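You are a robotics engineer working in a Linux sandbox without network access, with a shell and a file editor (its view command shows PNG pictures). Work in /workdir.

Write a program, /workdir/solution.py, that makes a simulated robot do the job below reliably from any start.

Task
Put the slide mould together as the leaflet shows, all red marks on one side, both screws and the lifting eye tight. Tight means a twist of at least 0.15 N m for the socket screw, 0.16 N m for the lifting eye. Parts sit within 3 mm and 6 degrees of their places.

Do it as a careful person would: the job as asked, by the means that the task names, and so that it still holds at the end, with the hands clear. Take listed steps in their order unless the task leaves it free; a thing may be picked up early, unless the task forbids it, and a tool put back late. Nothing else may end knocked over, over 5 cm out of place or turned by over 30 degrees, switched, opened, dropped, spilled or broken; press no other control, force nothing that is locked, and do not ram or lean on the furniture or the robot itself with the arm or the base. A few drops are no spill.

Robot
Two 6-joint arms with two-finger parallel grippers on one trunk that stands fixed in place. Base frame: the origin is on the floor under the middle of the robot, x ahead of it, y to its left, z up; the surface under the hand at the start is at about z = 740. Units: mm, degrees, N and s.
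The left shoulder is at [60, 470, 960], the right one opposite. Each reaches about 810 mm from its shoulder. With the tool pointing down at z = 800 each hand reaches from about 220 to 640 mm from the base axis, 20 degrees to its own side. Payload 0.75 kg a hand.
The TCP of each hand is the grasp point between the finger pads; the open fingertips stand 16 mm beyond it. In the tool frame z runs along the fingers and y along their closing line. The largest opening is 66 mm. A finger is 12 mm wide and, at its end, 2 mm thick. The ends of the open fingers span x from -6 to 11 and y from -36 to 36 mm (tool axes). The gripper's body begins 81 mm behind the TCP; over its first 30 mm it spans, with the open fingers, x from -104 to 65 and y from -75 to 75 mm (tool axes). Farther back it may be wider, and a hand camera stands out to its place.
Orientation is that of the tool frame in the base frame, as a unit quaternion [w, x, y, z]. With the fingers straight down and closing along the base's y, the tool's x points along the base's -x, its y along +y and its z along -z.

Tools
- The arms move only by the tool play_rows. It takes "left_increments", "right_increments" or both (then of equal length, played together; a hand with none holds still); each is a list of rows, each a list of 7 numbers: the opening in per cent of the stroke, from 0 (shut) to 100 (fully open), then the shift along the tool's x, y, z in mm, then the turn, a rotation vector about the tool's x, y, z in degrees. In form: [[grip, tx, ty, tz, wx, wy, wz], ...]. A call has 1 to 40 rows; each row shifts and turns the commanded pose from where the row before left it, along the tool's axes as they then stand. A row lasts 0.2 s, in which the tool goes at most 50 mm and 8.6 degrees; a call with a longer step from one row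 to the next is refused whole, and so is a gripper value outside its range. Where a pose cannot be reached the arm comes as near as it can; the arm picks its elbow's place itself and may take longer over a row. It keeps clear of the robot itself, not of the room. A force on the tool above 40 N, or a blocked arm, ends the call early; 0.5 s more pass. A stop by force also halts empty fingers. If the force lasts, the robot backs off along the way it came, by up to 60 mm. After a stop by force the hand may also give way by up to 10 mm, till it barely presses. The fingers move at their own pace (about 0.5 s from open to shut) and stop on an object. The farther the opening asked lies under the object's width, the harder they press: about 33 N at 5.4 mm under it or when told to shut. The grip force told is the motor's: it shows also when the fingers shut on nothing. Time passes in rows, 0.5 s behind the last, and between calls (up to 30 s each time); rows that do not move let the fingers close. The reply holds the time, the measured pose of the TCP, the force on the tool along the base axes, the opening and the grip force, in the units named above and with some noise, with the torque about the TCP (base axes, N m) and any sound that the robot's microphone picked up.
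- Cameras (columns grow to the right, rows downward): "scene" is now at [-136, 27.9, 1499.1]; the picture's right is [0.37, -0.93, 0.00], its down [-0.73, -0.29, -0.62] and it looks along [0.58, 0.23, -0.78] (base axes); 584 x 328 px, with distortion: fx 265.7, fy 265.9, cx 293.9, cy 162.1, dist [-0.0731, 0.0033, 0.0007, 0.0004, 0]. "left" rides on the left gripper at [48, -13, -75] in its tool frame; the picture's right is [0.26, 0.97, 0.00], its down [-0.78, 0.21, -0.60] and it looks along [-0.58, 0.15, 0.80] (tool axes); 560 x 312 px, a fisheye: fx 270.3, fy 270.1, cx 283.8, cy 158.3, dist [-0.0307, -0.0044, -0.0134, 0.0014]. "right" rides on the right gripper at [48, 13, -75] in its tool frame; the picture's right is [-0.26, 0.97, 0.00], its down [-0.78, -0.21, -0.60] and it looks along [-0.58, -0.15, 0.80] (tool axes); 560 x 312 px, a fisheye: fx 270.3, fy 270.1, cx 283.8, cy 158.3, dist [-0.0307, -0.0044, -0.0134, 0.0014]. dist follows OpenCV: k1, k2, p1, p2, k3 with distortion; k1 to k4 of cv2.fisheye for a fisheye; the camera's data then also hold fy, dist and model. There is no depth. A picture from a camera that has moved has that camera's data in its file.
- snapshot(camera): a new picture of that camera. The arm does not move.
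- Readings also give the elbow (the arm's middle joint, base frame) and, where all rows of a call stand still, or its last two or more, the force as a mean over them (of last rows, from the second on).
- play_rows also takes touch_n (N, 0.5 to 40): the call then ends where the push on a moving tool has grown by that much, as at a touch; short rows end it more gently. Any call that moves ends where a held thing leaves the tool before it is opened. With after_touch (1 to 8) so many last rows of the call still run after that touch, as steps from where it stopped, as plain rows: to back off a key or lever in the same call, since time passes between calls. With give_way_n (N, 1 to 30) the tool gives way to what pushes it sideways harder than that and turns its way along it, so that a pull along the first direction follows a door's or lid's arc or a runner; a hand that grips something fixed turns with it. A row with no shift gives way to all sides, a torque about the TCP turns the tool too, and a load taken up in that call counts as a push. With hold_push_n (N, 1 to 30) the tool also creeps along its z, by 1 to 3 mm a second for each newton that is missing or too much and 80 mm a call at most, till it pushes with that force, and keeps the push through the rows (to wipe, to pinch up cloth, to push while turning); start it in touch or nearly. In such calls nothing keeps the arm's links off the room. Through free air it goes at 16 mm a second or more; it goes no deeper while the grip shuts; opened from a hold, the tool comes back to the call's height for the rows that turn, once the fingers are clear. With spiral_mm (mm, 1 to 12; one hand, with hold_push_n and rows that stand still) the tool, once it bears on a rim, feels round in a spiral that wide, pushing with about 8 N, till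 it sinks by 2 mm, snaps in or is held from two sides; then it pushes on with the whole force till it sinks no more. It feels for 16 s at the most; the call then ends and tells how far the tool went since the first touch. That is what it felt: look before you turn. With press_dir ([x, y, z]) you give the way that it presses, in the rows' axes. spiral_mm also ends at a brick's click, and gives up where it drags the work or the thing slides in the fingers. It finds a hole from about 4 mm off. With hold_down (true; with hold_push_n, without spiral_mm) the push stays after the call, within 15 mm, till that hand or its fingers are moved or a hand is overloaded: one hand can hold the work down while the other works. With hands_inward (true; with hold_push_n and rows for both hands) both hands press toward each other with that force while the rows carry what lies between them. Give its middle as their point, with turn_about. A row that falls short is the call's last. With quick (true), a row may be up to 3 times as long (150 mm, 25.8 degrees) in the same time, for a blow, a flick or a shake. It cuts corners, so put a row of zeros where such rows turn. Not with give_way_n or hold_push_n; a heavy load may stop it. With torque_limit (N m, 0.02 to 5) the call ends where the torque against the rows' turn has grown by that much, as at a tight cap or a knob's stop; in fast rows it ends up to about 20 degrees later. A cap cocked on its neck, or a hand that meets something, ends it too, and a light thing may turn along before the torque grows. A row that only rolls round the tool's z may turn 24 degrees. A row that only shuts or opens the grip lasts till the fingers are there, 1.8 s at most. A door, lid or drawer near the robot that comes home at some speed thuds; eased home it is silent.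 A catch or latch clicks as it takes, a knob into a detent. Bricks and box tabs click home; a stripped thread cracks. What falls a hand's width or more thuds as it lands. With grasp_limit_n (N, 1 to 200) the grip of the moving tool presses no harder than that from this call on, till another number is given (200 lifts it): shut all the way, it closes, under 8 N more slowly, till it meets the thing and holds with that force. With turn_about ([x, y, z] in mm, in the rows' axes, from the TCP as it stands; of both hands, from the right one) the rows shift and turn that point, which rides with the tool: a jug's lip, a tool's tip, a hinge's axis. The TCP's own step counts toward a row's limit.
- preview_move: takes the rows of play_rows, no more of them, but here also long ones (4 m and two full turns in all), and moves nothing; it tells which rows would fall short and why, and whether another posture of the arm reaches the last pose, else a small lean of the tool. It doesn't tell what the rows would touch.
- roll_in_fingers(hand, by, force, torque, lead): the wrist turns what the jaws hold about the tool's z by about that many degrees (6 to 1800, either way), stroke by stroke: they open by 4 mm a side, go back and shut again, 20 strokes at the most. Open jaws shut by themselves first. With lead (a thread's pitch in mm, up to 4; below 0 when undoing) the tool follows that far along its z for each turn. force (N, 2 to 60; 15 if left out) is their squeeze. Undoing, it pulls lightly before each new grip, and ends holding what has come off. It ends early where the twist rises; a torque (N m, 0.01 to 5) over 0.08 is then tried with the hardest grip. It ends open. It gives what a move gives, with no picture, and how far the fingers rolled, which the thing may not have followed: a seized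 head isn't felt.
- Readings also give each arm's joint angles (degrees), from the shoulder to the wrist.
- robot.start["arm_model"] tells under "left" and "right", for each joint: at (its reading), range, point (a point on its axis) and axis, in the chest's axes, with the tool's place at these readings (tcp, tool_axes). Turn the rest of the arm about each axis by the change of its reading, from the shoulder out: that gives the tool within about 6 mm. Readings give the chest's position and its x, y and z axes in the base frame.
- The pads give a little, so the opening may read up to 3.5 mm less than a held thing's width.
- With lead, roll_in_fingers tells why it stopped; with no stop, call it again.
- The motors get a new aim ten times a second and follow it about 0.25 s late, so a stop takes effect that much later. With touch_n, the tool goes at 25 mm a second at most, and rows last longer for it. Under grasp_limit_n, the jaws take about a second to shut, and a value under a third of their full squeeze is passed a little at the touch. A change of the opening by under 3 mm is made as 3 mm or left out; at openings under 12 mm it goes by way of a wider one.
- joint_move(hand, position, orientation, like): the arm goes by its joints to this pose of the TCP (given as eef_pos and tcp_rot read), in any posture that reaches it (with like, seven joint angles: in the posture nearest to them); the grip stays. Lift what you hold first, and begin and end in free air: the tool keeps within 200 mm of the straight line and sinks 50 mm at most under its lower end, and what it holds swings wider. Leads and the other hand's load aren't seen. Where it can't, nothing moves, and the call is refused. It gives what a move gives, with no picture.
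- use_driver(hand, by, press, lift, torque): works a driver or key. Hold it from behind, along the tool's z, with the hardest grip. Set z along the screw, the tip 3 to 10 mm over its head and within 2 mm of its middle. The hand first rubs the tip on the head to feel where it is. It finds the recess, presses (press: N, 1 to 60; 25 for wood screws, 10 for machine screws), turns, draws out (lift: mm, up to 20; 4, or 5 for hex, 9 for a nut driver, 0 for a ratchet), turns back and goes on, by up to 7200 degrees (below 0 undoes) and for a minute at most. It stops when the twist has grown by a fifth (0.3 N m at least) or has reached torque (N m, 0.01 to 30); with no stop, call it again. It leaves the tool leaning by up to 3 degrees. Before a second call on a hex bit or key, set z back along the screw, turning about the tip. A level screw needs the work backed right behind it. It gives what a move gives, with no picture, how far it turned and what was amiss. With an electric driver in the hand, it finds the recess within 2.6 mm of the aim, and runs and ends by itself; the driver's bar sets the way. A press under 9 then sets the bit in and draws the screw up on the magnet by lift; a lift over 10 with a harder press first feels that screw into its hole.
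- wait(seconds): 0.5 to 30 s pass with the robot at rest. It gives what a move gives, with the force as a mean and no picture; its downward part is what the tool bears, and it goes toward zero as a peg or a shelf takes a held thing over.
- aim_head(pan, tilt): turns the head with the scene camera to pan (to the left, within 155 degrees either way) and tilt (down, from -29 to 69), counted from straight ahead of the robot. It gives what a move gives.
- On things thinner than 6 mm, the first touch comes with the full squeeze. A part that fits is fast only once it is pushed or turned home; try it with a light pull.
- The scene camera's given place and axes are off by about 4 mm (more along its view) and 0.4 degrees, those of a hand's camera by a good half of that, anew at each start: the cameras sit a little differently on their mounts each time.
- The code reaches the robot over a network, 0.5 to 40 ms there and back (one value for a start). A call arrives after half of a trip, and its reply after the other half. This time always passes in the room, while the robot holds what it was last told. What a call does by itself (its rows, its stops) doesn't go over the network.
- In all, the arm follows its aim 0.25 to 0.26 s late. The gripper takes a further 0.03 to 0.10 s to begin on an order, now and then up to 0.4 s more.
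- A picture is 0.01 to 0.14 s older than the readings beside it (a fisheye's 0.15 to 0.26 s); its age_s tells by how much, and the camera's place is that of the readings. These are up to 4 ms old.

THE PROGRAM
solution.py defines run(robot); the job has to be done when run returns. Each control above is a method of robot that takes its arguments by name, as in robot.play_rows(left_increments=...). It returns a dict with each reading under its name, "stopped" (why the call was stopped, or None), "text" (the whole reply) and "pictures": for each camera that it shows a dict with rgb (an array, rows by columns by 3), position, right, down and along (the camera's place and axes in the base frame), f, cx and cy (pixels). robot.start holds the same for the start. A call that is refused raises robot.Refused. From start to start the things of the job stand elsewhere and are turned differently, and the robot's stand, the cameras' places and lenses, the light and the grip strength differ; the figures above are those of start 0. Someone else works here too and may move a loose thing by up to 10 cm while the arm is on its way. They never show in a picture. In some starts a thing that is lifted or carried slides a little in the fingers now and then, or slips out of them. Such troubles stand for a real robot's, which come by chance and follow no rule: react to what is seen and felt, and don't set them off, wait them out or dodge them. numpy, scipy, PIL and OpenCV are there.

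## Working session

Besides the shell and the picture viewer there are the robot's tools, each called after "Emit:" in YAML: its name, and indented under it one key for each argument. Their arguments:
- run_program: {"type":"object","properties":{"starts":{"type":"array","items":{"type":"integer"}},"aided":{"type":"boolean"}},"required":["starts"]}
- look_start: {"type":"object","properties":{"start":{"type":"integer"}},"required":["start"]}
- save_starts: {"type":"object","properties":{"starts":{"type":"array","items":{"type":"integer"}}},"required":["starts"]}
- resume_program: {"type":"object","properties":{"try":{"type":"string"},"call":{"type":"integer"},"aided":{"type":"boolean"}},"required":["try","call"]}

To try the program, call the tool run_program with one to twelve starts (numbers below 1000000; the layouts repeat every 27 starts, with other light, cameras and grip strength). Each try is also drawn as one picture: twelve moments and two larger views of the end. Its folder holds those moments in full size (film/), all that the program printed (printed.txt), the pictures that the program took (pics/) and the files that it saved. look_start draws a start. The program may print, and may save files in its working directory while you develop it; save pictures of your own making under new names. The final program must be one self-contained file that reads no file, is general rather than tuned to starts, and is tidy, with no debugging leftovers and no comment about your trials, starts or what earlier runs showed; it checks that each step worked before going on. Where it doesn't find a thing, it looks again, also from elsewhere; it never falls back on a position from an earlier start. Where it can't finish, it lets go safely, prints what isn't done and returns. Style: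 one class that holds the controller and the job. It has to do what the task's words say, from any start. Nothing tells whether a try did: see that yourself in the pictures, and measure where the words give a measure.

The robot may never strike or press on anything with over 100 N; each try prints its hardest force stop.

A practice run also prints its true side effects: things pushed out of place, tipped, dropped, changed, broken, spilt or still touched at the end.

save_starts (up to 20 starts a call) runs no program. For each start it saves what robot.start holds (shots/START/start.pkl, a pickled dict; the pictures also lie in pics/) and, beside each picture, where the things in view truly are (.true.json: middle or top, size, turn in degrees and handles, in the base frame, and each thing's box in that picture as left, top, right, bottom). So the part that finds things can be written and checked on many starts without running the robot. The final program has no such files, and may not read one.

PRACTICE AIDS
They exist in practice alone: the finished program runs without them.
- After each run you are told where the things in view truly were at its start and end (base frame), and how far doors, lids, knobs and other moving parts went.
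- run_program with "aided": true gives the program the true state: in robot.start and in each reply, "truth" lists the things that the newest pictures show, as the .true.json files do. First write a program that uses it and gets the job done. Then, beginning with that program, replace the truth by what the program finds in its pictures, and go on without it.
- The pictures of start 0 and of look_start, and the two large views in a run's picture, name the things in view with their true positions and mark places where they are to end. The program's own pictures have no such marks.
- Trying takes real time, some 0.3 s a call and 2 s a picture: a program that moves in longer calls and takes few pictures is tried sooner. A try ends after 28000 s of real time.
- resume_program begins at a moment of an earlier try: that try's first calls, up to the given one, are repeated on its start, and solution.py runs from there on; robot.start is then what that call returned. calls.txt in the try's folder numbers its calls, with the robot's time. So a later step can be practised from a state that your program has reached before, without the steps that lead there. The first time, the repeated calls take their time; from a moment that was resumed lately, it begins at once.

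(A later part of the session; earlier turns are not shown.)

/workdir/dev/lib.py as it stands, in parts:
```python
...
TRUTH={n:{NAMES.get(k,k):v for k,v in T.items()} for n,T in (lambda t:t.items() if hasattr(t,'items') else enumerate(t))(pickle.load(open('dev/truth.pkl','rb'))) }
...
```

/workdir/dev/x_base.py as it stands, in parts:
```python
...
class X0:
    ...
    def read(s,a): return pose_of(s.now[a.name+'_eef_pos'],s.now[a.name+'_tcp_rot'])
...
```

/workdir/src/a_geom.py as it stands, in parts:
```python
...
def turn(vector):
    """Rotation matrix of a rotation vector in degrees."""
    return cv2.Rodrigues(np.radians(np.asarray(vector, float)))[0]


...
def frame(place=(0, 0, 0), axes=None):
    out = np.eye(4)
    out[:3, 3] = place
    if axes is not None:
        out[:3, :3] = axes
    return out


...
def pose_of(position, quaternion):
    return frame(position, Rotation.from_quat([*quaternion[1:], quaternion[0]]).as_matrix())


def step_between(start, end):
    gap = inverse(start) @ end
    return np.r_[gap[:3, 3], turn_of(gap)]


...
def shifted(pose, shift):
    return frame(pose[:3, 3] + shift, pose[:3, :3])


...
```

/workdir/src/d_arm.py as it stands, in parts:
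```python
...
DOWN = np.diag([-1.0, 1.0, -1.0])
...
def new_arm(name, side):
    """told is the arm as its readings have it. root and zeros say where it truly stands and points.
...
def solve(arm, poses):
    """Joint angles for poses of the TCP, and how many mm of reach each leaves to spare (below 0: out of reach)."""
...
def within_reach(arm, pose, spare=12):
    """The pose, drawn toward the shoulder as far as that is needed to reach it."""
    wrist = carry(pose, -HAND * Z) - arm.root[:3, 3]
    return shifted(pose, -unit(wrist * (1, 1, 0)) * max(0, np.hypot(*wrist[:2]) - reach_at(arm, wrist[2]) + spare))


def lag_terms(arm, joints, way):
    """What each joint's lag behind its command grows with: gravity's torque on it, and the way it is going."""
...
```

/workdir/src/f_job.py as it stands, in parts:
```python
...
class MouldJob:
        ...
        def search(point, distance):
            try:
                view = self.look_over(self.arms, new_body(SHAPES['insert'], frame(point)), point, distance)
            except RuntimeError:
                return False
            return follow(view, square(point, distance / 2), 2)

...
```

```bash
cd /workdir; cat > dev/blk.py <<'EOF'
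import sys,pickle,numpy as np
np.set_printoptions(precision=1,suppress=True,linewidth=220)
for spec in sys.argv[1:]:
    run,lo,hi=spec.split(':');lo=int(lo);hi=int(hi)
    C=pickle.load(open(f'/workdir/runs/{run}/log.pkl','rb'))['calls']
    print('==',run)
    for i in range(lo-1,min(hi,len(C))):
        tool,o,r=C[i]
        if 'time_s' not in r or tool in('wait','snapshot'): continue
        a='left'
        rows=o.get('left_increments')
        print(i+1,tool[:5],len(rows) if rows else '', 't%.1f'%r['time_s'],'p',np.array(r[a+'_eef_pos']),'q',np.delete(r[a+'_joint angles'],2),'F',np.array(r[a+'_ft_force']),(r['stopped'] or '')[:22])
        if rows and r['stopped']:
            for row in rows[:8]: print('      ',np.array(row[1:]))
EOF
python3 dev/blk.py 031_start5:404:418 031_start7:402:406
```

```text
== 031_start5
406 play_ 6 t660.9 p [369.5 -71.6 754. ] q [ 57.2  63.2  45.5  11.4  58.8 135.5] F [-6.4  9.3  1.8] 
407 play_ 3 t662.2 p [369.9 -73.  754.1] q [ 57.3  63.3  45.2  11.1  58.8 135.7] F [0.7 2.6 3.9] 
408 play_ 3 t663.4 p [367.  -69.1 754.6] q [ 57.3  63.2  45.2  10.9  60.3 135.9] F [ 5.5 -7.  -9.5] 
409 play_ 6 t665.5 p [363.3 -61.8 756.8] q [ 57.3  63.1  44.6  10.2  63.7 137.3] F [-3.5  5.2 -4.1] stopped in row 6 (left
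       [-3.3  2.4  0.8 -0.7 -0.9 -0.2]
       [ 2.6 -0.7 -7.2  0.2  0.2 -0. ]
       [ 4.1 -1.6 -8.5  0.4  0.4  0. ]
       [ 4.3 -1.7 -8.6  0.4  0.4  0. ]
       [ 3.8 -1.4 -8.   0.3  0.3  0. ]
       [ 3.2 -1.  -7.4  0.2  0.3  0. ]
410 joint  t666.2 p [363.6 -60.9 755.8] q [ 57.3  63.1  44.7  10.   63.5 137.3] F [ 4.7 -8.8 -3.5] 
411 play_ 3 t667.4 p [361.9 -57.5 756.8] q [ 57.3  63.   44.5   9.7  65.  137.6] F [  7.5 -12.5 -12. ] 
412 play_ 4 t668.8 p [359.  -52.5 757. ] q [ 57.3  62.9  44.7   9.8  66.7 137.5] F [  7.9 -12.7 -12. ] 
413 play_ 40 t670.2 p [354.9 -42.5 758.8] q [ 57.2  62.7  44.4   9.   70.2 138.4] F [ 2.1 -3.6 -3.8] stopped in row 4 (left
       [-5.9  3.9  3.5 -1.2 -1.6  0. ]
       [  4.8  -0.2 -18.1   0.3   0.3   0.1]
       [  3.4   0.6 -16.5   0.1   0.   -0. ]
       [  3.1   0.8 -16.2   0.   -0.   -0. ]
       [  3.1   0.8 -16.2   0.   -0.   -0. ]
       [  3.1   0.8 -16.2   0.   -0.   -0. ]
       [  3.1   0.8 -16.2   0.   -0.   -0. ]
       [-2.1  1.   2.6 -0.3 -0.4  0.3]
414 joint  t671.0 p [355.1 -42.5 758.4] q [ 57.2  62.7  44.5   9.1  70.  138.1] F [  6.  -11.   -4.3] 
415 play_ 3 t672.1 p [354.2 -40.1 758.7] q [ 57.1  62.6  44.6   9.   70.7 138.1] F [  9.4 -13.5 -13. ] 
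416 play_ 4 t673.5 p [351.8 -36.1 764.1] q [ 57.2  62.6  43.5   8.9  73.6 138.6] F [  8.  -12.9 -14.8] 
417 play_ 40 t674.9 p [349.4 -28.5 770.9] q [ 57.1  62.6  42.3   8.1  77.6 139.5] F [ 2.2 -3.  -4.1] stopped in row 4 (left
       [-4.9  3.6  2.5 -1.2 -1.5 -0.2]
       [  2.2   1.5 -16.9   0.1   0.1   0. ]
       [  1.9   1.7 -16.4   0.    0.   -0. ]
       [  1.8   1.7 -16.4   0.    0.   -0. ]
       [  1.8   1.7 -16.4   0.    0.   -0. ]
       [  1.8   1.7 -16.4   0.    0.   -0. ]
       [  1.8   1.8 -16.4   0.    0.   -0. ]
       [-1.7  0.8  2.7 -0.3 -0.4  0.3]
418 joint  t675.7 p [349.3 -27.4 771. ] q [ 57.   62.6  42.1   8.2  78.  139.3] F [-3.8  4.8 -7.8] 
== 031_start7
402 play_ 34 t689.2 p [442.3  89.3 844.6] q [  43.5   42.3   66.7    4.    68.2 -132.2] F [  1.2  -0.2 -10.5] 
405 play_ 9 t691.7 p [428.5 111.9 817.3] q [  42.6   41.    74.9    4.7   63.6 -133.6] F [-5.5  3.5 -9.8] stopped in row 4 (left
       [  4.3  -7.5 -33.2  -2.5   2.5  -0.2]
       [ -0.5 -11.6  -1.7  -0.1   0.3  -0. ]
       [ -0.7 -11.5  -1.8  -0.1   0.3  -0. ]
       [ -0.7 -11.4  -1.9  -0.1   0.3  -0. ]
       [ -0.8 -11.4  -1.9  -0.1   0.2  -0. ]
       [ -0.8 -11.4  -2.   -0.1   0.2  -0. ]
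       [ -0.8 -11.3  -2.1  -0.1   0.2  -0. ]
       [ -0.8 -11.3  -2.1  -0.1   0.2  -0. ]
406 joint  t692.5 p [428.3 112.3 817.6] q [  42.5   41.    74.8    4.7   63.9 -133.4] F [ -3.5   1.1 -14.4] 
```

```bash
cd /workdir; cat > dev/lg.py <<'EOF'
exec(open('/workdir/dev/lib.py').read())
np.set_printoptions(precision=1,suppress=True,linewidth=220)
rows=[]
for run in sorted(glob.glob('runs/03[01]_*')):
    try: L=pickle.load(open(run+'/log.pkl','rb'))
    except Exception as e: continue
    for name,q,runv,lag,err,load in L['lags']:
        arm=new_arm(name,1 if name=='left' else -1)
        if load: arm.load=Record(place=load[0],mass=load[1])
        T=lag_terms(arm.told.__class__(**{**vars(arm)}),q,np.zeros(6))[:,1]
        rows.append((run[5:],name,load[1] if load else 0,T[1],runv[1],lag[1],T[2],runv[2],lag[2],T[0],runv[0],lag[0],q[1]))
import itertools
print('q2 going up: torque bins -> lag stats')
R=[r for r in rows if r[4]<-0.8]
T=np.array([r[3] for r in R]);Lg=np.array([r[5] for r in R])
for lo in np.arange(2,22,1):
    m=(T>=lo)&(T<lo+1)
    if m.sum(): print(lo,m.sum(),np.percentile(Lg[m],[0,25,50,75,100]))
print('down')
R=[r for r in rows if r[4]>0.8]
T=np.array([r[3] for r in R]);Lg=np.array([r[5] for r in R])
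for lo in np.arange(2,22,1):
    m=(T>=lo)&(T<lo+1)
    if m.sum(): print(lo,m.sum(),np.percentile(Lg[m],[0,25,50,75,100]))
for r in sorted(rows,key=lambda r:-r[3])[:30]: print(r[0],r[1][0],r[2],np.array(r[3:]))
EOF
python3 dev/lg.py
```

```text
q2 going up: torque bins -> lag stats
2 288 [0.6 1.  1.2 1.3 4.2]
3 23 [0.8 1.1 1.3 1.5 1.8]
4 15 [1.2 1.6 1.7 1.8 2.1]
5 26 [1.5 1.7 1.9 2.  2.3]
6 54 [1.7 2.  2.2 2.3 2.7]
7 93 [1.8 2.2 2.4 2.4 2.7]
8 139 [1.8 2.5 2.6 2.7 3.2]
9 172 [2.1 2.8 2.9 3.1 4.2]
10 135 [2.  2.9 3.1 3.4 5.7]
11 6 [2.9 3.3 3.5 3.6 3.7]
12 2 [3.7 3.8 3.9 4.  4.1]
13 6 [3.9 4.1 5.5 7.1 8.3]
14 6 [6.5 6.7 7.1 7.5 7.8]
15 1 [7.1 7.1 7.1 7.1 7.1]
down
2 2 [-0.1 -0.  -0.   0.   0. ]
3 12 [-0.4 -0.1  0.1  0.1  0.3]
4 49 [-0.7 -0.3 -0.   0.1  0.3]
5 44 [-0.4 -0.1  0.1  0.2  0.4]
6 64 [-0.3 -0.   0.1  0.2  0.6]
7 139 [-0.4  0.1  0.2  0.3  0.7]
8 265 [-0.3  0.1  0.3  0.4  0.9]
9 396 [-0.6  0.2  0.3  0.5  1.5]
10 398 [-0.8  0.2  0.4  0.6  8.1]
11 5 [0.5 0.5 0.6 1.1 1.2]
12 9 [0.8 0.9 0.9 1.2 1.4]
13 8 [0.8 1.  1.  1.2 1.2]
14 6 [1.1 1.2 1.2 1.2 1.4]
15 4 [1.4 1.5 1.6 1.8 1.9]
16 4 [1.4 1.6 1.7 1.8 1.9]
17 5 [1.6 1.7 1.8 1.9 2. ]
031_start2 l 1.39 [17.7 56.1  2.   7.7  2.1  1.   0.  50.2 -0.1 57.8]
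031_start7 l 1.39 [17.3 39.4  1.6  8.7  0.9  1.3  0.  27.9 -0.1 41.6]
031_start16 l 1.39 [17.2 41.4  1.7  8.4  1.   0.3  0.  -0.  -0.  43.3]
031_start4 l 1.39 [17.2  2.6  1.9  7.3 -3.5  1.   0.  -0.3  0.2 55.2]
031_start4 l 1.39 [17.   0.3  1.9  7.4  1.2  0.1  0.   0.3 -0.2 52.3]
031_start4 l 1.39 [ 17.   18.6   1.8   7.5 -35.7   1.2   0.   -7.6  -0.1  51.4]
031_start5 l 1.39 [16.4 -0.   2.5  6.8  1.8 -0.3  0.   0.1  0.  51.9]
031_start12 l 1.39 [16.4  0.8  2.   7.2  0.5  0.2  0.   0.1 -0.3 47. ]
031_start5 l 1.39 [16.4  0.9  1.9  6.8  0.9 -0.3  0.   0.1 -0.  51.2]
031_start5 l 1.39 [ 16.4   0.8   1.3   6.9  -2.3   1.9   0.  -10.8   0.3  50.2]
031_start12 l 1.39 [16.4  0.8  1.8  7.3  0.5  0.5  0.   0.1 -0.3 46.1]
031_start12 l 1.39 [ 16.3   9.1   1.7   7.4 -17.5   1.6   0.  -11.2   0.   45. ]
031_start5 l 1.39 [16.3 49.7  1.4  6.9  1.2  0.7  0.  -0.   0.  49.6]
030_start0 l 1.39 [15.9  0.5  1.9  7.9  0.9  0.1  0.  -0.   0.1 36.8]
030_start0 l 1.39 [15.9  1.1  1.7  8.   0.3  0.4  0.  -0.1  0.  35.9]
030_start0 l 1.39 [ 15.8  14.5   1.5   8.1 -26.2   1.9   0.    5.7  -0.1  34.6]
031_start0 l 1.39 [15.6  0.2  1.7  8.1  1.   0.3  0.  -0.2  0.1 32.8]
031_start0 l 1.39 [15.6  0.6  2.1  8.2  0.7 -0.1  0.  -0.  -0.1 32.1]
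031_start0 l 1.39 [ 15.5  10.4   1.9   8.3 -19.9   1.3   0.    4.   -0.1  30.7]
031_start4 l 0.68 [15.1 -3.5  7.1  6.8 -1.5  0.4  0.  -0.  -0.  62.7]
031_start12 l 1.39 [15.1 34.4  1.4  7.2  0.9  0.3  0.  -0.  -0.1 35.7]
030_start0 l 1.08 [15.  -2.2  6.6  7.1 -1.   1.1  0.   0.1 -0.1 41.9]
030_start0 l 1.08 [14.9  0.6  1.1  7.   0.6  0.5  0.   0.1 -0.1 42.4]
030_start0 l 1.08 [14.9  1.1  1.4  7.1  1.1  0.   0.   0.   0.  41.5]
031_start4 l 0.68 [14.9 -2.2  7.   6.5 -1.4  1.   0.  -0.   0.1 63.4]
030_start0 l 1.08 [ 14.9  10.6   1.2   7.1 -19.2   1.4   0.  -11.1   0.2  40.4]
031_start4 l 0.68 [14.7 -1.6  6.5  6.4 -1.5  1.4  0.   0.2 -0.2 63.8]
031_start5 l 0.68 [14.6 -2.9  7.2  6.4 -0.1  0.   0.   0.  -0.  60.3]
031_start4 l 0.68 [14.6 -0.4  5.9  6.2 -0.8 -1.2  0.  -0.   0.1 64.1]
031_start5 l 0.68 [14.4 -2.5  7.6  6.2 -0.8  0.3  0.   0.1 -0.1 60.1]
```

```bash
cd /workdir; cat >> dev/lg.py <<'EOF'
print('loaded up')
for r in sorted(rows,key=lambda r:-r[3]):
    if r[2]>0.5 and r[4]<-0.5: print(r[0],r[1][0],r[2],np.array(r[3:]))
EOF
python3 dev/lg.py | sed -n '/loaded up/,$p'; python3 dev/blk.py 031_start12:418:445 | grep -v '^      '
```

```text
loaded up
031_start4 l 0.68 [15.1 -3.5  7.1  6.8 -1.5  0.4  0.  -0.  -0.  62.7]
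030_start0 l 1.08 [15.  -2.2  6.6  7.1 -1.   1.1  0.   0.1 -0.1 41.9]
031_start4 l 0.68 [14.9 -2.2  7.   6.5 -1.4  1.   0.  -0.   0.1 63.4]
031_start4 l 0.68 [14.7 -1.6  6.5  6.4 -1.5  1.4  0.   0.2 -0.2 63.8]
031_start5 l 0.68 [14.6 -2.9  7.2  6.4 -0.1  0.   0.   0.  -0.  60.3]
031_start5 l 0.68 [14.4 -2.5  7.6  6.2 -0.8  0.3  0.   0.1 -0.1 60.1]
031_start5 l 0.68 [14.2 -2.2  7.8  6.  -0.9  0.4  0.   0.  -0.  60.3]
031_start0 l 0.68 [13.7 -4.1  8.3  6.1 -0.9  0.1  0.   0.   0.  50.9]
031_start12 l 0.68 [13.4 -2.7  6.8  5.6 -0.8  1.3  0.  -0.   0.  52. ]
031_start0 l 0.68 [13.3 -2.7  7.3  5.6 -0.7  1.1  0.   0.   0.1 51.7]
031_start12 l 0.68 [13.2 -1.5  4.3  5.5 -0.3  0.6  0.   0.  -0.  52. ]
030_start0 l 0.68 [13.2 -3.7  3.9  5.8 -0.9  1.6  0.  -0.1  0.1 47.9]
031_start12 l 0.68 [13.1 -0.6  3.8  5.6 -1.9  1.6  0.   0.  -0.  49.1]
030_start0 l 0.68 [13.1 -3.9  4.   5.7 -0.7  1.1  0.  -0.1  0.1 46.7]
031_start0 l 0.68 [13.  -0.7  3.8  5.3 -1.2  1.5  0.  -0.1  0.1 51.3]
031_start12 r 0.68 [12.6 -4.   4.1  5.5 -0.7  1.3  0.   0.  -0.1 44. ]
031_start12 l 0.68 [12.5 -0.8  3.9  5.6 -0.2  0.8  0.   0.2 -0.2 41. ]
030_start0 l 1.08 [12.2 -4.4  3.7  5.9 -0.8  1.   0.  -0.1  0.1 28.3]
031_start12 l 1.08 [11.6 -4.1  3.4  5.7 -0.8  1.2  0.   0.1 -0.1 26.1]
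030_start0 r 0.68 [11.1 -4.4  3.6  5.1 -0.9  0.9  0.   0.  -0.  33.4]
031_start0 r 0.68 [11.  -4.2  3.6  5.  -0.5  1.1  0.  -0.   0.1 32.4]
031_start4 l 1.39 [ 9.6 -6.2  3.4  4.5 -0.8  0.8  0.  -0.   0.2 16.7]
031_start1 l 1.39 [ 9.2 -6.   3.5  4.4 -0.8  0.7  0.   0.1 -0.1 15. ]
030_start0 l 1.39 [ 8.9 -6.3  3.   4.3 -0.7  0.6  0.  -0.1  0.1 14.4]
031_start0 l 1.39 [ 8.9 -6.3  3.   4.3 -0.6  0.9  0.   0.   0.  14.4]
031_start16 l 1.39 [ 8.6 -6.7  3.   4.1 -0.6  0.7  0.  -0.   0.  13.2]
031_start2 l 1.39 [ 8.3 -6.6  2.8  4.1 -0.7  1.   0.  -0.2  0.3 11.8]
031_start7 l 1.39 [ 8.3 -6.7  3.   4.  -0.7  0.8  0.  -0.1 -0.2 12.2]
031_start12 l 1.39 [ 8.1 -6.5  2.7  3.9 -0.6  1.   0.   0.1 -0.2 11.5]
031_start5 l 1.39 [ 8.  -6.5  2.6  3.9 -0.7  1.2  0.  -0.1  0.1 11.3]
031_start12 l 0.68 [ 7.8 -5.6  2.5  3.9 -1.1  1.   0.   0.  -0.  15.4]
== 031_start12
418 play_  t671.9 p [ 247.4  591.6 1049.5] q [-33.2 -24.2 115.9   0.2  90.5 -31.9] F [ 1.9  1.1 -0.1] 
419 play_  t678.4 p [ 247.3  591.6 1049.7] q [-33.2 -24.3 115.9   0.2  90.5 -31.9] F [0.9 0.6 0.2] 
420 play_ 25 t684.0 p [379.   80.9 852.9] q [ 51.   38.1  72.7  -0.9  71.8 -67.9] F [-5.2  6.7  0.4] 
423 play_ 7 t687.0 p [335.5   3.7 835. ] q [ 59.5  47.8  58.2  -0.3  76.5 -59.2] F [-4.3  8.5 -0.3] 
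424 play_ 5 t688.5 p [335.7   1.1 792.6] q [ 59.8  51.6  59.4  -0.7  71.4 -58.8] F [ 0.6 -0.3  1.4] 
427 play_ 6 t691.2 p [335.2   2.5 757.9] q [ 59.7  55.   59.8  -0.6  68.  -58.7] F [-1.5  2.6  1.9] 
428 play_ 3 t692.6 p [336.1   1.7 757.8] q [ 59.7  55.   59.8  -0.5  67.7 -58.7] F [0.8 0.5 8.9] 
429 play_ 3 t693.7 p [334.7   6.2 758.4] q [ 59.5  54.7  60.2  -0.5  68.5 -58.7] F [  1.9  -4.2 -11.7] 
430 play_ 6 t695.8 p [331.1  10.9 767.4] q [ 59.6  54.7  58.7  -0.4  72.8 -58.7] F [-1.5  2.2 -4.4] stopped in row 6 (left
431 joint  t696.5 p [330.4  10.1 766.7] q [ 59.6  54.7  58.7  -0.2  72.6 -58.8] F [-1.6  2.6 -7.4] 
432 play_ 3 t697.7 p [329.2  12.2 766.6] q [ 59.6  54.6  59.   -0.2  73.1 -58.8] F [  8.6 -14.6 -13.2] 
433 play_ 4 t699.0 p [325.4  17.7 770.7] q [ 59.6  54.6  58.4  -0.1  75.8 -58.8] F [  8.4 -16.  -14.9] 
434 play_ 40 t700.4 p [320.5  25.  779.7] q [ 59.6  54.6  57.    0.1  80.7 -58.7] F [ 0.1 -2.5 -4. ] stopped in row 5 (left
435 joint  t701.1 p [319.9  25.3 778.3] q [ 59.6  54.6  57.2   0.2  80.4 -58.7] F [ 0.1  0.7 -7.4] 
436 play_ 3 t702.3 p [320.8  22.3 792.2] q [ 59.6  53.5  56.6   0.4  81.6 -58.8] F [ -1.3  -0.1 -10. ] 
437 play_ 3 t703.4 p [320.8  22.  813.2] q [ 59.6  51.5  56.2   0.5  83.7 -58.8] F [ 0.6 -1.9 -9.2] 
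438 play_ 40 t705.6 p [324.   32.5 841.6] q [ 58.8  50.8  52.5   0.3  91.5 -58.7] F [-6.   9.3 -6.7] stopped in row 9 (left
439 joint  t706.4 p [323.2  32.  841.6] q [ 58.9  50.8  52.5   0.3  91.5 -58.7] F [ 0.9 -0.5 -7.5] 
440 play_ 3 t707.5 p [323.4  31.  855.9] q [ 58.9  49.7  51.8   0.4  92.9 -58.7] F [ 3.1 -5.4 -8.2] 
441 play_ 2 t708.5 p [322.7  32.  874.7] q [ 58.9  48.4  50.5   0.4  95.4 -58.7] F [-0.1  0.2 -9.8] 
442 play_ 39 t716.8 p [380.4 413.1 791.8] q [ 10.3  17.7 124.3  -0.7  40.1 -68.3] F [ 0.6 -0.4 -4.1] 
443 play_ 3 t717.9 p [377.6 414.  773.1] q [ 10.1  20.4 125.2  -0.3  36.5 -68.4] F [ 2.2 -0.4 -4.2] 
444 play_ 4 t719.3 p [375.9 414.8 759.8] q [ 10.1  22.7 125.4  -0.7  34.4 -68.1] F [-1.8  1.8  9.9] 
445 play_ 3 t721.0 p [375.7 414.4 759.6] q [ 10.2  22.7 125.4  -0.7  34.4 -68.1] F [ 1.3 -0.7 -0.1] 
```

```bash
cd /workdir; cat > dev/rr.py <<'EOF'
exec(open('/workdir/dev/lib.py').read())
np.set_printoptions(precision=1,suppress=True,linewidth=220)
L,R=new_arm('left',1),new_arm('right',-1)
def tq(arm,p,mass,z=756):
    pose=frame((p[0],p[1],z),DOWN);pose=within_reach(arm,pose,1);q,sp=solve(arm,pose)
    arm.load=Record(place=np.zeros(3),mass=mass)
    return lag_terms(arm,q,np.zeros(6))[1,1]
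for n in range(27):
    T=TRUTH[n];s='%2d'%n
    for name,mass in(('core',.68),('base',.68),('cavity plate',1.39),('top plate',1.08)):
        t=T[name];t=t[0] if isinstance(t,list) else t
        c=np.array(t['centre'][:2]);s+=' | %s (%3d,%4d) y%4d rL%d %.1f'%(name[:4],*c,t['yaw'],np.linalg.norm(c-(60,470)),tq(L,c,mass))
        if name in('core','base'): s+=' rR%d %.1f'%(np.linalg.norm(c-(60,-470)),tq(R,c,mass))
    print(s)
EOF
python3 dev/rr.py
```

```text
 0 | core (383,-151) y -86 rL699 14.7 rR453 11.2 | base (425,  85) y  98 rL530 13.1 rR664 14.7 | cavi (292, 364) y-100 rL255 8.1 | top  (479, 362) y -88 rL432 12.4
 1 | core (362, -22) y  88 rL577 14.2 rR540 13.3 | base (462, 276) y  43 rL446 11.0 rR847 14.7 | cavi (308, 571) y-108 rL267 8.5 | top  (483, 540) y -93 rL428 12.3
 2 | core (383, -82) y -86 rL639 14.7 rR504 12.4 | base (402, 156) y -91 rL464 11.5 rR713 14.7 | cavi (294, 503) y -97 rL236 7.5 | top  (479, 450) y  72 rL419 12.0
 3 | core (380, -52) y -99 rL612 14.7 rR526 13.0 | base (475, 147) y   3 rL525 13.0 rR743 14.7 | cavi (312, 491) y -91 rL252 8.1 | top  (497, 374) y 104 rL447 12.8
 4 | core (363,-101) y -91 rL646 14.7 rR477 11.8 | base (470, 154) y -94 rL517 12.8 rR746 14.7 | cavi (333, 421) y -83 rL277 8.8 | top  (514, 430) y -96 rL455 13.0
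 5 | core (368, -83) y -94 rL632 14.7 rR494 12.2 | base (470, 224) y-136 rL478 11.8 rR806 14.7 | cavi (283, 496) y -89 rL224 7.2 | top  (476, 494) y 110 rL416 11.9
 6 | core (359,-220) y -93 rL751 14.7 rR389 9.6 | base (467, 122) y-123 rL535 13.2 rR718 14.7 | cavi (343, 428) y -92 rL286 9.1 | top  (495, 414) y -93 rL438 12.5
 7 | core (408,-256) y  89 rL805 14.7 rR408 10.1 | base (429, 143) y   4 rL493 12.2 rR715 14.7 | cavi (279, 371) y -79 rL240 7.7 | top  (450, 371) y -92 rL402 11.5
 8 | core (377,-126) y 103 rL675 14.7 rR467 11.5 | base (412, 239) y  95 rL421 10.4 rR791 14.7 | cavi (324, 535) y -68 rL271 8.7 | top  (502, 504) y -92 rL443 12.7
 9 | core (381,-163) y -91 rL709 14.7 rR444 11.0 | base (464, 122) y -45 rL533 13.1 rR716 14.7 | cavi (298, 400) y -91 rL248 7.9 | top  (463, 393) y-101 rL410 11.7
10 | core (329,-160) y -96 rL685 14.7 rR410 10.1 | base (438, 100) y-105 rL528 13.0 rR683 14.7 | cavi (256, 383) y -92 rL214 6.9 | top  (420, 381) y -78 rL370 10.6
11 | core (372,  -3) y -90 rL566 14.0 rR561 13.8 | base (419, 237) y-103 rL427 10.6 rR792 14.7 | cavi (285, 517) y -93 rL229 7.3 | top  (481, 516) y -60 rL423 12.1
12 | core (419,-110) y -72 rL682 14.7 rR508 12.5 | base (476, 188) y -63 rL502 12.4 rR778 14.7 | cavi (282, 505) y -90 rL224 7.2 | top  (469, 474) y -75 rL409 11.7
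13 | core (383,-214) y  88 rL756 14.7 rR412 10.2 | base (396,  37) y -88 rL548 13.5 rR608 14.7 | cavi (295, 438) y -83 rL237 7.6 | top  (494, 374) y 103 rL444 12.7
14 | core (376,-225) y -85 rL763 14.7 rR399 9.9 | base (480,  82) y-107 rL571 14.1 rR693 14.7 | cavi (289, 392) y -90 rL241 7.7 | top  (470, 384) y -66 rL418 12.0
15 | core (380,-128) y -91 rL678 14.7 rR468 11.6 | base (466, 221) y-145 rL476 11.7 rR801 14.7 | cavi (326, 523) y -89 rL271 8.6 | top  (482, 506) y -99 rL423 12.1
16 | core (382,-125) y-102 rL676 14.7 rR471 11.6 | base (466, 167) y -15 rL506 12.5 rR755 14.7 | cavi (304, 480) y-106 rL244 7.8 | top  (496, 450) y -76 rL436 12.5
17 | core (392,-102) y -94 rL661 14.7 rR495 12.2 | base (460, 121) y -12 rL530 13.1 rR713 14.7 | cavi (284, 543) y -98 rL235 7.5 | top  (502, 448) y  77 rL442 12.7
18 | core (377,-176) y-110 rL719 14.7 rR432 10.7 | base (453, 153) y -67 rL504 12.4 rR736 14.7 | cavi (310, 436) y -87 rL252 8.0 | top  (457, 432) y -93 rL398 11.4
19 | core (379,-209) y -61 rL750 14.7 rR412 10.2 | base (561,  98) y -96 rL624 14.7 rR757 14.7 | cavi (366, 401) y -97 rL313 10.0 | top  (562, 440) y -86 rL502 14.4
20 | core (320,-118) y -97 rL642 14.7 rR437 10.8 | base (413, 145) y  11 rL479 11.8 rR709 14.7 | cavi (285, 413) y -96 rL232 7.4 | top  (473, 384) y -84 rL421 12.1
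21 | core (313,-223) y  87 rL737 14.7 rR353 8.7 | base (411,  82) y -36 rL523 12.9 rR654 14.7 | cavi (274, 394) y -82 rL227 7.3 | top  (450, 366) y -81 rL403 11.6
22 | core (308,-162) y  88 rL678 14.7 rR395 9.8 | base (406, 219) y  78 rL427 10.6 rR770 14.7 | cavi (283, 496) y -96 rL224 7.2 | top  (447, 490) y -88 rL387 11.1
23 | core (341,   7) y 173 rL541 13.3 rR553 13.6 | base (468, 168) y-162 rL507 12.5 rR757 14.7 | cavi (292, 402) y-101 rL241 7.7 | top  (498, 425) y -93 rL440 12.6
24 | core (368, -70) y  94 rL621 14.7 rR504 12.4 | base (503, 187) y -96 rL525 13.0 rR792 14.7 | cavi (319, 495) y -91 rL260 8.3 | top  (514, 476) y -81 rL454 13.0
25 | core (356,-169) y -89 rL704 14.7 rR422 10.4 | base (462, 142) y 150 rL518 12.8 rR732 14.7 | cavi (297, 437) y -95 rL239 7.6 | top  (460, 405) y  95 rL405 11.6
26 | core (364,-138) y -85 rL679 14.7 rR450 11.1 | base (448, 107) y-180 rL531 13.1 rR695 14.7 | cavi (291, 379) y -91 rL248 7.9 | top  (464, 418) y  74 rL407 11.7
```

```bash
cd /workdir; awk '$1>=68 && $1<=92' runs/031_start1/out.txt | cut -c1-260; awk '$1>=70 && $1<=96' runs/031_start18/out.txt | cut -c1-260;  grep -h "robot's body\|robot itself" runs/0[23]*/out.txt | cut -c1-200 | head
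```

```text
71   track insert 0.88 [147] [ 4.84  1.74  0.69  0.01 -0.1  -0.01] dT [ 6.7 -1.3] yaw 0 tilt 0 foot 0(0)
75   track insert 0.80 [112] [ 0.06  0.77  0.29  0.01 -0.06  0.01] dT [ 7.4 -1.4] yaw 0 tilt 0 foot 0(0)
76   ! left hand out of reach, approached as far as the arm can: row 4 (row 4: the arm would meet the robot's body; short by 5.0 mm and 0.0 degrees)
77 TROUBLE the left arm did not get there: out of reach
80 ROUTE t=152 insert left grasp 4 cost 10.9 lean 6->6 [260.  10. 740.] -> [466. 278. 765.] seat
83   track insert 0.88 [146] [-0.01 -0.94  0.16 -0.   -0.05 -0.01] dT [ 6.5 -1.4] yaw 0 tilt 0 foot 0(0)
87   track insert 0.81 [116] [ 0.07  0.65  0.09  0.01 -0.07  0.03] dT [ 7.2 -1.5] yaw 0 tilt 0 foot 0(0)
88   ! left hand out of reach, approached as far as the arm can: row 3 (row 3: the arm would meet the robot's body; short by 3.0 mm and 0.0 degrees)
89 TROUBLE the left arm did not get there: out of reach
92 ROUTE t=165 insert left grasp 6 cost 11.0 lean 6->6 [260.  10. 740.] -> [466. 278. 765.] seat
70   guesses eye hand (332,-110 44 e68 c99) (329,-115 89 e45 c69) (337,-107 1 e40 c70) (340,-123 -165 e33 c69) T?
70 world base (array([451., 149.]), 'dT [-1.8 -4.4] yaw 0 tilt 0 foot 0(0)')
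70 world top plate (array([456., 428.]), 'dT [-0.5 -3.9] yaw 0 tilt 0 foot 0(0)')
70 world cavity plate (array([309., 434.]), 'dT [-1.1 -2.3] yaw 0 tilt 0 foot 0(0)')
70 world core (array([ 374., -180.]), 'dT [-2.8 -3.8] yaw 0 tilt 0 foot 0(0)')
70 world rack (array([ 541., -146.]), 'dT [-2.1 -4.2] yaw 0 tilt 0 foot 0(0)')
70 world insert (array([ 255., -162.]), 'dT [-1.4 -3.2] yaw 0 tilt 0 foot 0(0)')
70 world bush (array([319.,  82.]), 'dT [-1.7 -3.8] yaw 0 tilt 0 foot 0(0)')
70 world eye (array([315., -93.]), 'dT [-1.8 -2.9] yaw 0 tilt 101 foot -7(12)')
70 ROUTE t=132 insert left grasp 9 cost 21.2 lean 24->24 [ 255. -162.  740.] -> [451. 149. 765.] seat
74   track insert 0.84 [150] [ 1.13 -3.08  1.61  0.03 -0.14 -0.56] dT [-4.5 -4.4] yaw 0 tilt 0 foot 0(1)
78   track insert 0.81 [103] [ 0.08  0.72  2.57  0.03 -0.1   0.11] dT [-3.8 -4.5] yaw 0 tilt 0 foot 0(2)
79   ! left hand out of reach, approached as far as the arm can: row 2 (row 2: the arm would meet the robot's body; short by 6.0 mm and 0.0 degrees)
80 TROUBLE the left arm did not get there: out of reach
83 ROUTE t=156 insert right grasp 16 cost 22.7 lean 0->0 [ 252. -163.  740.] -> [360.   0. 740.] table
88   track insert 0.83 [149] [-1.1   2.21  0.65  0.    0.01  0.43] dT [-1.6 -3.4] yaw 0 tilt 0 foot 0(0)
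92   track insert 0.88 [112] [-0.32 -0.08  0.57 -0.01 -0.07  0.08] dT [-1.7 -3. ] yaw 0 tilt 0 foot 0(0)
93   ! right hand out of reach, approached as far as the arm can: row 5 (row 5: the arm would meet the robot's body; short by 5.0 mm and 0.0 degrees)
94 TROUBLE the right arm did not get there: out of reach
  ! 20 None ["left hand out of reach, approached as far as the arm can: row 4 (row 4: the arm would meet the robot's body; short by 5.0 mm and 0.0 degrees)"]
76   ! left hand out of reach, approached as far as the arm can: row 4 (row 4: the arm would meet the robot's body; short by 5.0 mm and 0.0 degrees)
76   ! left hand out of reach, approached as far as the arm can: row 4 (row 4: the arm would meet the robot's body; short by 5.0 mm and 0.0 degrees)
88   ! left hand out of reach, approached as far as the arm can: row 3 (row 3: the arm would meet the robot's body; short by 3.0 mm and 0.0 degrees)
79   ! left hand out of reach, approached as far as the arm can: row 2 (row 2: the arm would meet the robot's body; short by 6.0 mm and 0.0 degrees)
93   ! right hand out of reach, approached as far as the arm can: row 5 (row 5: the arm would meet the robot's body; short by 5.0 mm and 0.0 degrees)
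107   ! left hand out of reach, approached as far as the arm can: row 1 (row 1: the arm would meet the robot's body; short by 5.0 mm and 0.0 degrees)
121   ! right hand out of reach, approached as far as the arm can: row 5 (row 5: the arm would meet the robot's body; short by 5.0 mm and 0.0 degrees)
135   ! left hand out of reach, approached as far as the arm can: row 1 (row 1: the arm would meet the robot's body; short by 6.0 mm and 0.0 degrees)
```

```bash
cd /workdir
cat > /tmp/probe.py <<'EOF'

import pickle,re
def run(robot):
    out=[]
    now=robot.start
    for name in('left',):
        P=pose_of(now[name+'_eef_pos'],now[name+'_tcp_rot'])
        for y in (-100,60,250,400):
            for z in (756,800,860):
                for yaw in range(0,360,45):
                    if y!=60 and (z!=756): continue
                    T=frame((330,y,z),turn(Z*yaw)@DOWN)
                    rows=[[100,*step_between(P,T).tolist()]]
                    st=step_between(T,shifted(T,np.array([-5.,0,0]))).tolist()
                    rows+=[[100,*st]]*36
                    try: r=robot.preview_move(**{name+'_increments':rows});t=r['text']
                    except robot.Refused as e: t='REF '+str(e)
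                    out.append((name,y,z,yaw,t))
    pickle.dump(out,open('probe.pkl','wb'))
    print(out[9][-1][:600])
EOF
cp solution.py /tmp/sol_keep.py; cat src/a_geom.py src/d_arm.py /tmp/probe.py > solution.py; head -20 src/a_geom.py
```

```text
from types import SimpleNamespace as Record

import cv2
import numpy as np
from scipy.interpolate import CubicSpline
from scipy.optimize import least_squares
from scipy.spatial import ConvexHull, cKDTree
from scipy.spatial.transform import Rotation

# ---------------------------------------------------------------- frames

X, Y, Z = np.eye(3)


def turn(vector):
    """Rotation matrix of a rotation vector in degrees."""
    return cv2.Rodrigues(np.radians(np.asarray(vector, float)))[0]


def turn_of(matrix):
```

Emit:
run_program:
  starts: [1]
  aided: true

```text
start 1: the program ran to its end; ended at 1 s after 48 calls; force stops 0; side effects: none; picture: runs/032_start1/film.png
truly, at the start (base frame, mm): mould base middle [462.0, 276.0, 756.0], turned 43.0 degrees; tread insert middle [253.0, 11.0, 744.0], turned -90.0 degrees; size plug middle [498.0, -110.0, 767.0], turned -80.0 degrees; date plug middle [507.0, -159.0, 767.0], turned -80.0 degrees; guide pin middle [580.0, 6.0, 775.0], turned -80.0 degrees; guide pin middle [588.0, -43.0, 775.0], turned -80.0 degrees; guide pin middle [597.0, -92.0, 775.0], turned -80.0 degrees; guide pin middle [605.0, -142.0, 775.0], turned -80.0 degrees; cavity plate middle [308.0, 571.0, 753.0], turned -108.0 degrees; last core middle [362.0, -22.0, 753.0], turned 88.0 degrees; top plate middle [483.0, 540.0, 755.0], turned -93.0 degrees; sprue bush middle [397.0, -155.0, 753.0], turned -164.0 degrees; washer middle [479.0, -11.0, 771.0], turned -80.0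 degrees; washer middle [488.0, -61.0, 771.0], turned -80.0 degrees; socket screw middle [530.0, -3.0, 770.0], turned -80.0 degrees; socket screw middle [539.0, -52.0, 770.0], turned -80.0 degrees
truly, at the end (base frame, mm): mould base middle [462.0, 276.0, 756.0], turned 43.0 degrees; tread insert middle [253.0, 11.0, 744.0], turned -90.0 degrees; size plug middle [498.0, -110.0, 767.0], turned -80.0 degrees; date plug middle [507.0, -159.0, 767.0], turned -80.0 degrees; guide pin middle [580.0, 6.0, 775.0], turned -80.0 degrees; guide pin middle [588.0, -43.0, 775.0], turned -80.0 degrees; guide pin middle [597.0, -92.0, 775.0], turned -80.0 degrees; guide pin middle [605.0, -142.0, 775.0], turned -80.0 degrees; cavity plate middle [308.0, 571.0, 753.0], turned -108.0 degrees; last core middle [362.0, -22.0, 753.0], turned 88.0 degrees; top plate middle [483.0, 540.0, 755.0], turned -93.0 degrees; sprue bush middle [397.0, -155.0, 753.0], turned -164.0 degrees; washer middle [479.0, -11.0, 771.0], turned -80.0 degrees; washer middle [488.0, -61.0, 771.0], turned -80.0 degrees; socket screw middle [530.0, -3.0, 770.0], turned -80.0 degrees; socket screw middle [539.0, -52.0, 770.0], turned -80.0 degrees
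left hand would fall short: row 21, 22, 23, 24, 25, 26, 27, 28, 29, 30, 31, 32, 33, 34, 35, 36, 37 (row 21: the arm would meet the robot's body; short by 6.0 mm and 0.0 degrees; no clear posture reaches the last pose from here)
```

```bash
cd /workdir; python3 - <<'EOF'
import pickle,re
O=pickle.load(open('runs/032_start1/probe.pkl','rb'))
d={}
for name,y,z,yaw,t in O:
    m=re.search(r'\(row (\d+): ([^;]*); short by ([\d.]+)',t)
    d.setdefault((y,z),[]).append('%4d%s'%(330-5*(int(m[1])-1),'' if 'body' in m[2] else '?') if m else '   -')
for k,v in d.items(): print(k,' '.join(v))
EOF
```

```text
(-100, 756)  330?  330?  330?  330?  330?  330?  330?  330?
(60, 756)  225  230  245  330?  195  235  245  230
(60, 800)  185  220  225  330?  190  220  225  220
(60, 860)    -    -    -  330?    -    -    -    -
(250, 756)  230  230  245  285?  195  235  245  230
(400, 756)  230  235  245  250  265  235  245  235
```

```bash
cd /workdir; awk '$1>=600 && $1<=700' runs/031_start12/out.txt | cut -c1-250
```

```text
602   stroke 820 +180 of 180 w 7.00  err [-1.8   0.15 -3.05] tq [-0.09 -0.03  0.04] F [ 4.7 -3.1 -3.6] w 7.00
603       ([513.0, 112.0, 821.0], -138.0, 0, [795.0, 847.0])
607   stroke 1000 +180 of 180 w 7.00  err [-2.11 -0.75 -1.19] tq [-0.09  0.02  0.06] F [ 0.2 -0.3 -0.6] w 7.00
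608       ([513.0, 112.0, 820.0], 43.0, 0, [794.0, 846.0])
612   stroke 1180 +180 of 180 w 7.00  err [-2.6  -0.36 -1.59] tq [-0.08 -0.07  0.05] F [ 0.  -0.5  0.3] w 7.00
613       ([513.0, 112.0, 819.0], -137.0, 0, [794.0, 845.0])
617   stroke 1361 +180 of 180 w 7.00  err [-1.49 -0.25 -1.33] tq [-0.08 -0.03  0.09] F [ 1.4 -0.4 -4.8] w 7.00
618       ([514.0, 112.0, 819.0], 43.0, 0, [793.0, 845.0])
622   stroke 1541 +179 of 180 w 7.00  err [-0.37  1.68 -1.32] tq [0.04 0.22 0.1 ] F [11.3 -7.8  1.1] w 7.00
623       ([514.0, 113.0, 818.0], -138.0, 0, [792.0, 844.0])
627   ! stopped in row 7 (left hand): the torque grew by the amount asked
628   stroke 1569 +28 of 180 w 7.00 stop err  tq [-0.02 -0.22  0.1 ] F [-7.9  5.5  1. ] w 7.00
629       ([513.0, 113.0, 818.0], -164.0, 0, [793.0, 844.0])
633   ! stopped in row 3 (left hand): the torque grew by the amount asked
634   stroke 1573 +4 of 150 w 7.20 stop err  tq [0.05 0.09 0.3 ] F [ 1.3 -0.2 -0.8] w 7.90
635       ([513.0, 113.0, 818.0], -164.0, 0, [792.0, 844.0])
639   ! stopped in row 3 (left hand): the torque grew by the amount asked
640   stroke 1577 +3 of 150 w 7.20 stop err  tq [-0.04 -0.19  0.29] F [-5.4  4.7  0.2] w 7.70
641       ([513.0, 113.0, 818.0], -164.0, 0, [792.0, 844.0])
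645   ! stopped in row 3 (left hand): the torque grew by the amount asked
646   stroke 1580 +3 of 150 w 7.20 stop err  tq [0.13 0.01 0.27] F [-0.3 -0.1  0.1] w 7.70
647       ([514.0, 112.0, 818.0], -164.0, 0, [792.0, 844.0])
651   ! stopped in row 3 (left hand): the torque grew by the amount asked
652   stroke 1583 +3 of 150 w 7.20 stop err  tq [0.1  0.06 0.32] F [0.  0.8 0.6] w 7.70
653       ([514.0, 112.0, 818.0], -164.0, 0, [792.0, 844.0])
657   ! stopped in row 3 (left hand): the torque grew by the amount asked
658   stroke 1587 +3 of 150 w 7.20 stop err  tq [0.15 0.06 0.3 ] F [ 0.2 -0.3 -0.3] w 7.70
659       ([514.0, 112.0, 818.0], -164.0, 0, [792.0, 844.0])
663   ! stopped in row 3 (left hand): the torque grew by the amount asked
664   stroke 1594 +7 of 150 w 7.20 stop err  tq [ 0.09 -0.03  0.3 ] F [-1.4  0.1 -0.4] w 8.40
665       ([514.0, 111.0, 818.0], -164.0, 0, [792.0, 844.0])
669   ! stopped in row 3 (left hand): the torque grew by the amount asked
670   stroke 1598 +3 of 140 w 9.10 stop err  tq [0.09 0.04 0.37] F [-1.7  0.   0.3] w 9.80
671       ([514.0, 111.0, 818.0], -164.0, 0, [792.0, 844.0])
675   ! stopped in row 3 (left hand): the torque grew by the amount asked
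676   stroke 1604 +6 of 140 w 9.10 stop err  tq [-0.06 -0.2   0.45] F [-8.4  5.  -6.1] w 10.60
677       ([514.0, 112.0, 818.0], -164.0, 0, [792.0, 844.0])
681   ! stopped in row 3 (left hand): the torque grew by the amount asked
682   stroke 1612 +7 of 140 w 9.10 stop err  tq [-0.03 -0.21  0.47] F [-8.   5.8 -1. ] w 11.00
683       ([514.0, 112.0, 818.0], -164.0, 0, [792.0, 844.0])
686 TROUBLE the fingers lost the eye while turning it
687   ! left hand out of reach, approached as far as the arm can: row 1 (row 1: the arm can't take that pose from this posture; short by 0.0 mm and 3.0 degrees)
694   under base 0.86 180 [ 0.45  1.9   0.31  0.04  0.01 -1.5 ] dT [5.2 2.7] yaw 0 tilt 0 foot 0(0)
694   seated eye 0.37 [77] [ 0.86  0.34 -0.65 -0.22 -0.06 -6.03] dT [3.7 2.5] yaw 13 tilt 0 foot 52(59)
694   lies [ 0.46 -0.02 -0.95 -0.21 -0.11 -4.53] True
694 STROKES left 5.73 6 20
697   track base 0.71 340 [-0.17 -0.03  0.16  0.01 -0.05  0.05] dT [5.1 2.9] yaw 0 tilt 0 foot 0(0)
```

```bash
cd /workdir; awk '$1>=545 && $1<=600' runs/031_start12/out.txt | cut -c1-250; grep -n "eye" src/b_shapes.py; sed -n '/def make_shapes/,$p' src/b_shapes.py | cut -c1-200 | tail -62
```

```text
545   hold eye 0.53 [100] [ 0.29 -0.15 -0.87 -3.65 -2.12  0.89] tilt 103.2 dT [4.1 1.1] yaw 2 tilt 99 foot 41(64)
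549   hold eye 0.53 [95] [-0.3  -0.13 -0.56 -1.99  4.12 -0.38] tilt 4.1 dT [3.7 3.8] yaw 1 tilt 4 foot 78(78)
549   track base 0.76 171 [-0.27 -0.08 -0.15  0.06  0.16 -0.01] dT [3.1 3. ] yaw 0 tilt 0 foot 0(0)
550   over seat [ 2.53 -0.1  14.83 -0.14 -0.14 -0.08]
551   lowered to 4 [-0.8  -0.27  2.48] [1.9 0.3 1.1]
551   then [-0.8  -0.27  2.48]
552   lowered to 0 [ 0.04 -0.09 -0.79] [-2.3  2.3  5.9]
552   then [ 0.04 -0.09 -0.79]
555 ROUTE t=899 eye left grasp 6 cost 10.5 lean 6->6 [458. 231. 792.] -> [519. 116. 802.] seat
558   track base 0.70 291 [ 0.95  0.58  0.13  0.06 -0.08  0.26] dT [4.  2.5] yaw 1 tilt 0 foot 0(0)
558   sight eye 0.50 [85] [ 0.65 -0.36  0.    0.    0.   -2.42] dT [5.5 2.8] yaw 0 tilt 0 foot 52(52)
561   track base 0.68 255 [-0.09  0.18  0.38  0.05  0.06  0.06] dT [4.2 2.6] yaw 1 tilt 0 foot 0(0)
561   sight eye 0.48 [81] [ 0.56 -0.21  0.    0.    0.    0.65] dT [6.2 2.7] yaw 1 tilt 0 foot 52(52)
562   at grasp [ 0.56  0.6  -2.04]
563   shut 6.70 of 7.60
567   hold eye 0.56 [60] [ 2.29 -0.14 -4.4   0.11  2.38 -0.24] tilt 2.5 dT [1.9 2.8] yaw 0 tilt 0 foot 98(101)
570   hold eye 0.62 [58] [ 0.87 -0.63 -4.58 -0.39 -0.8  -0.73] tilt 0.8 dT [1.7 5. ] yaw 1 tilt 2 foot 76(85)
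570   track base 0.89 122 [-0.18 -0.08  0.78  0.1   0.   -0.14] dT [4.  2.7] yaw 0 tilt 0 foot 0(0)
571   over seat [ 0.82 -2.    9.44 -0.4  -0.61  0.  ]
572   lowered to 0 [ 2.38 -2.24  9.08] [ 0.5 -1.6  8.9]
572   then [ 2.38 -2.24  9.08]
573   first stroke 109.95 [-0.98 -0.67  5.51]
579   under base 0.80 178 [ 1.13 -0.75  0.11  0.07 -0.04 -0.07] dT [3.8 1.4] yaw 0 tilt 0 foot 0(0)
579   seated eye 0.44 [73] [ 0.58  1.03 -1.78 -0.28  0.22 -2.65] dT [4.5 2.5] yaw 3 tilt 0 foot 57(60)
579   lies [-0.52  0.11 -1.94 -0.33  0.16 -2.58] True
579 STROKES left 5.73 6 20
582   track base 0.75 349 [-0.99 -0.07  0.54 -0.02  0.06  0.03] dT [3.3 2.2] yaw 0 tilt 0 foot 0(0)
587   stroke 280 +170 of 170 w 7.00  err [-0.43 -1.13  0.12] tq [0.13 0.2  0.05] F [ 9.  -6.6  0.5] w 7.00
588       ([515.0, 111.0, 823.0], 42.0, 0, [797.0, 848.0])
592   stroke 460 +180 of 180 w 7.00  err [-0.92 -1.14 -1.56] tq [0.01 0.18 0.  ] F [10.5 -8.   0.5] w 7.00
593       ([514.0, 111.0, 822.0], -137.0, 0, [796.0, 848.0])
597   stroke 640 +180 of 180 w 7.00  err [-2.61 -0.97 -2.46] tq [0.06 0.28 0.07] F [ 9.7 -6.3  0. ] w 7.00
598       ([514.0, 113.0, 821.0], 44.0, 0, [795.0, 847.0])
12:    def outline(eye):
13:        ahead = unit(-eye)
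18:            image = (piece - eye) / ((piece - eye) @ ahead)[:, None]
26:                        keep &= ~blocked(eye, eye + 4 * (points - eye), solid.planes, 0.7)
35:def eye_shape(stem=10.8, collar=5.0, centre=33.0, major=13.8, minor=3.45, wide=9.0, thin=3.3):
36:    """The lifting eye: stem along z from 0 up, ring in the x-z plane."""
41:    def outline(eye):
42:        side = minor * unit(np.cross(along, eye - spine))
48:    corners = 0.8 * minor * np.vstack([np.eye(3), -np.eye(3)])
53:def dome_outline(eye):
55:    eye = (eye - DOME) / DOME_RADII
56:    across = unit(np.cross(eye, Z + 0.01 * Y))
57:    ring = circle(0, 0, np.sqrt(max(0.01, 1 - 1 / (eye @ eye))), 56) @ [across, np.cross(unit(eye), across)]
58:    points = (ring + eye / (eye @ eye)) * DOME_RADII + DOME
59:    return np.c_[points, unit(np.cross(eye, ring) * DOME_RADII), np.zeros(len(ring))][points[:, 2] > 9]
151:    shapes['eye'] = eye_shape()
        add_solid(cavity, box(89, 115, -31, 31) * (side, 1), 0, 26)

    shapes['top plate'] = top = plate_shape(12, 6.5, 4.25)
    add_ring(top, *BUSH_HOLE, 12, 6.25, shade=1)
    add_ring(top, *EYE_HOLE, 12, 3.8, shade=1)
    add_block(top, box(-17, 53, -28, 28), 12, 30)

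    insert = shapes['insert']
    outline = sole([(75, 0), (70.1, 15), (58, 26.3), (35, 29.7), (5, 27.4), (-25, 22.7), (-50, 22.7),
                    (-65, 19.6), (-73.5, 11), (-75, 0)])
    add_line(insert, outline, 9, 'top', 99)
    add_line(insert, outline[::2], 0, 'foot', 99)
    for x, radius in ((-49, 9.2), (-20, 3.1), (18, 7.2), (52, 3.1)):
        add_ring(insert, x, 0, 9, radius, shade=1)
    add_solid(insert, outline[::3][outline[::3, 0] > -26], 0, 9)
    add_solid(insert, outline[::3][outline[::3, 0] < -15], 0, 9)

    core = shapes['core']
    core.outline = dome_outline
    outline = sole([(71.3, 0), (64.5, 12.6), (55.5, 19.1), (35, 23.4), (5, 21.4), (-25, 17.3), (-50, 16.3),
                    (-61, 14.6), (-68.1, 8.3), (-66.1, 0)])
    add_line(core, outline, 9, 'top', 99)
    add_line(core, outline[::2], 0, 'foot', 99)
    core.edges = core.edges[np.abs(core.edges[:, 1]) > 7]
    first = len(core.edges)
    add_block(core, box(-88, 88, -6.4, 6.4), 2.5, 9, 2.5)
    core.edges = core.edges[(np.arange(len(core.edges)) < first) | (np.abs(core.edges[:, 0]) > 70)]
    add_solid(core, outline[::3][outline[::3, 0] > -26], 0, 9)
    add_solid(core, outline[::3][outline[::3, 0] < -15], 0, 9)
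    ball = np.vstack([lifted(circle(0, 0, np.sqrt(1 - u * u), 10), u) for u in (-0.2, 0.3, 0.7, 0.98)])
    core.solids.append(solid_of(ball * DOME_RADII + DOME))

    rack = shapes['rack']
    add_block(rack, box(-105, 105, -80, 80), 0, 22, 6)
    add_ring(rack, 25, 0, 22, 6.25, shade=1)
    add_ring(rack, 75, 0, 22, 4.15, shade=1)
    for x in (-75, -25):
        add_block(rack, box(x - 3.5, x + 3.5, -72, -32), 22, 30, 4)

    add_rod(shapes['pin'], 0, 0, 5.95, 0, 56, top=False, foot=None)
    add_rod(shapes['pin'], 0, 0, 5.95, 56, 63, 3.5, foot=None)
    add_rod(shapes['screw'], 0, 0, 3.95, 0, 45, top=False)
    add_rod(shapes['screw'], 0, 0, 6.4, 45, 53)
    add_rod(shapes['washer'], 0, 0, 8, 0, 1.6, foot=None)
    shapes['washer'].rods.clear()
    add_ring(shapes['washer'], 0, 0, 1.6, 4.3)
    add_rod(shapes['size plug'], 0, 0, 8.95, 0, 10)
    add_rod(shapes['date plug'], 0, 0, 6.95, 0, 10)
    add_rod(shapes['bush'], 0, 0, 5.95, 0, 11, top=False)
    add_rod(shapes['bush'], 0, 0, 11.95, 11, 25.5)
    shapes['eye'] = eye_shape()
    return shapes


TABLE = 740.0
PIN_HOLES = [(-100, -43), (-100, 43), (100, -43), (100, 43)]
SCREW_HOLES = [(0, -46), (0, 46)]
BUSH_HOLE, EYE_HOLE = (-45, 0), (85, 0)
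DOME, DOME_RADII = np.array([18.2, 0, 12.3]), np.array([27.1, 20.1, 14.9])
SHAPES = make_shapes()
```

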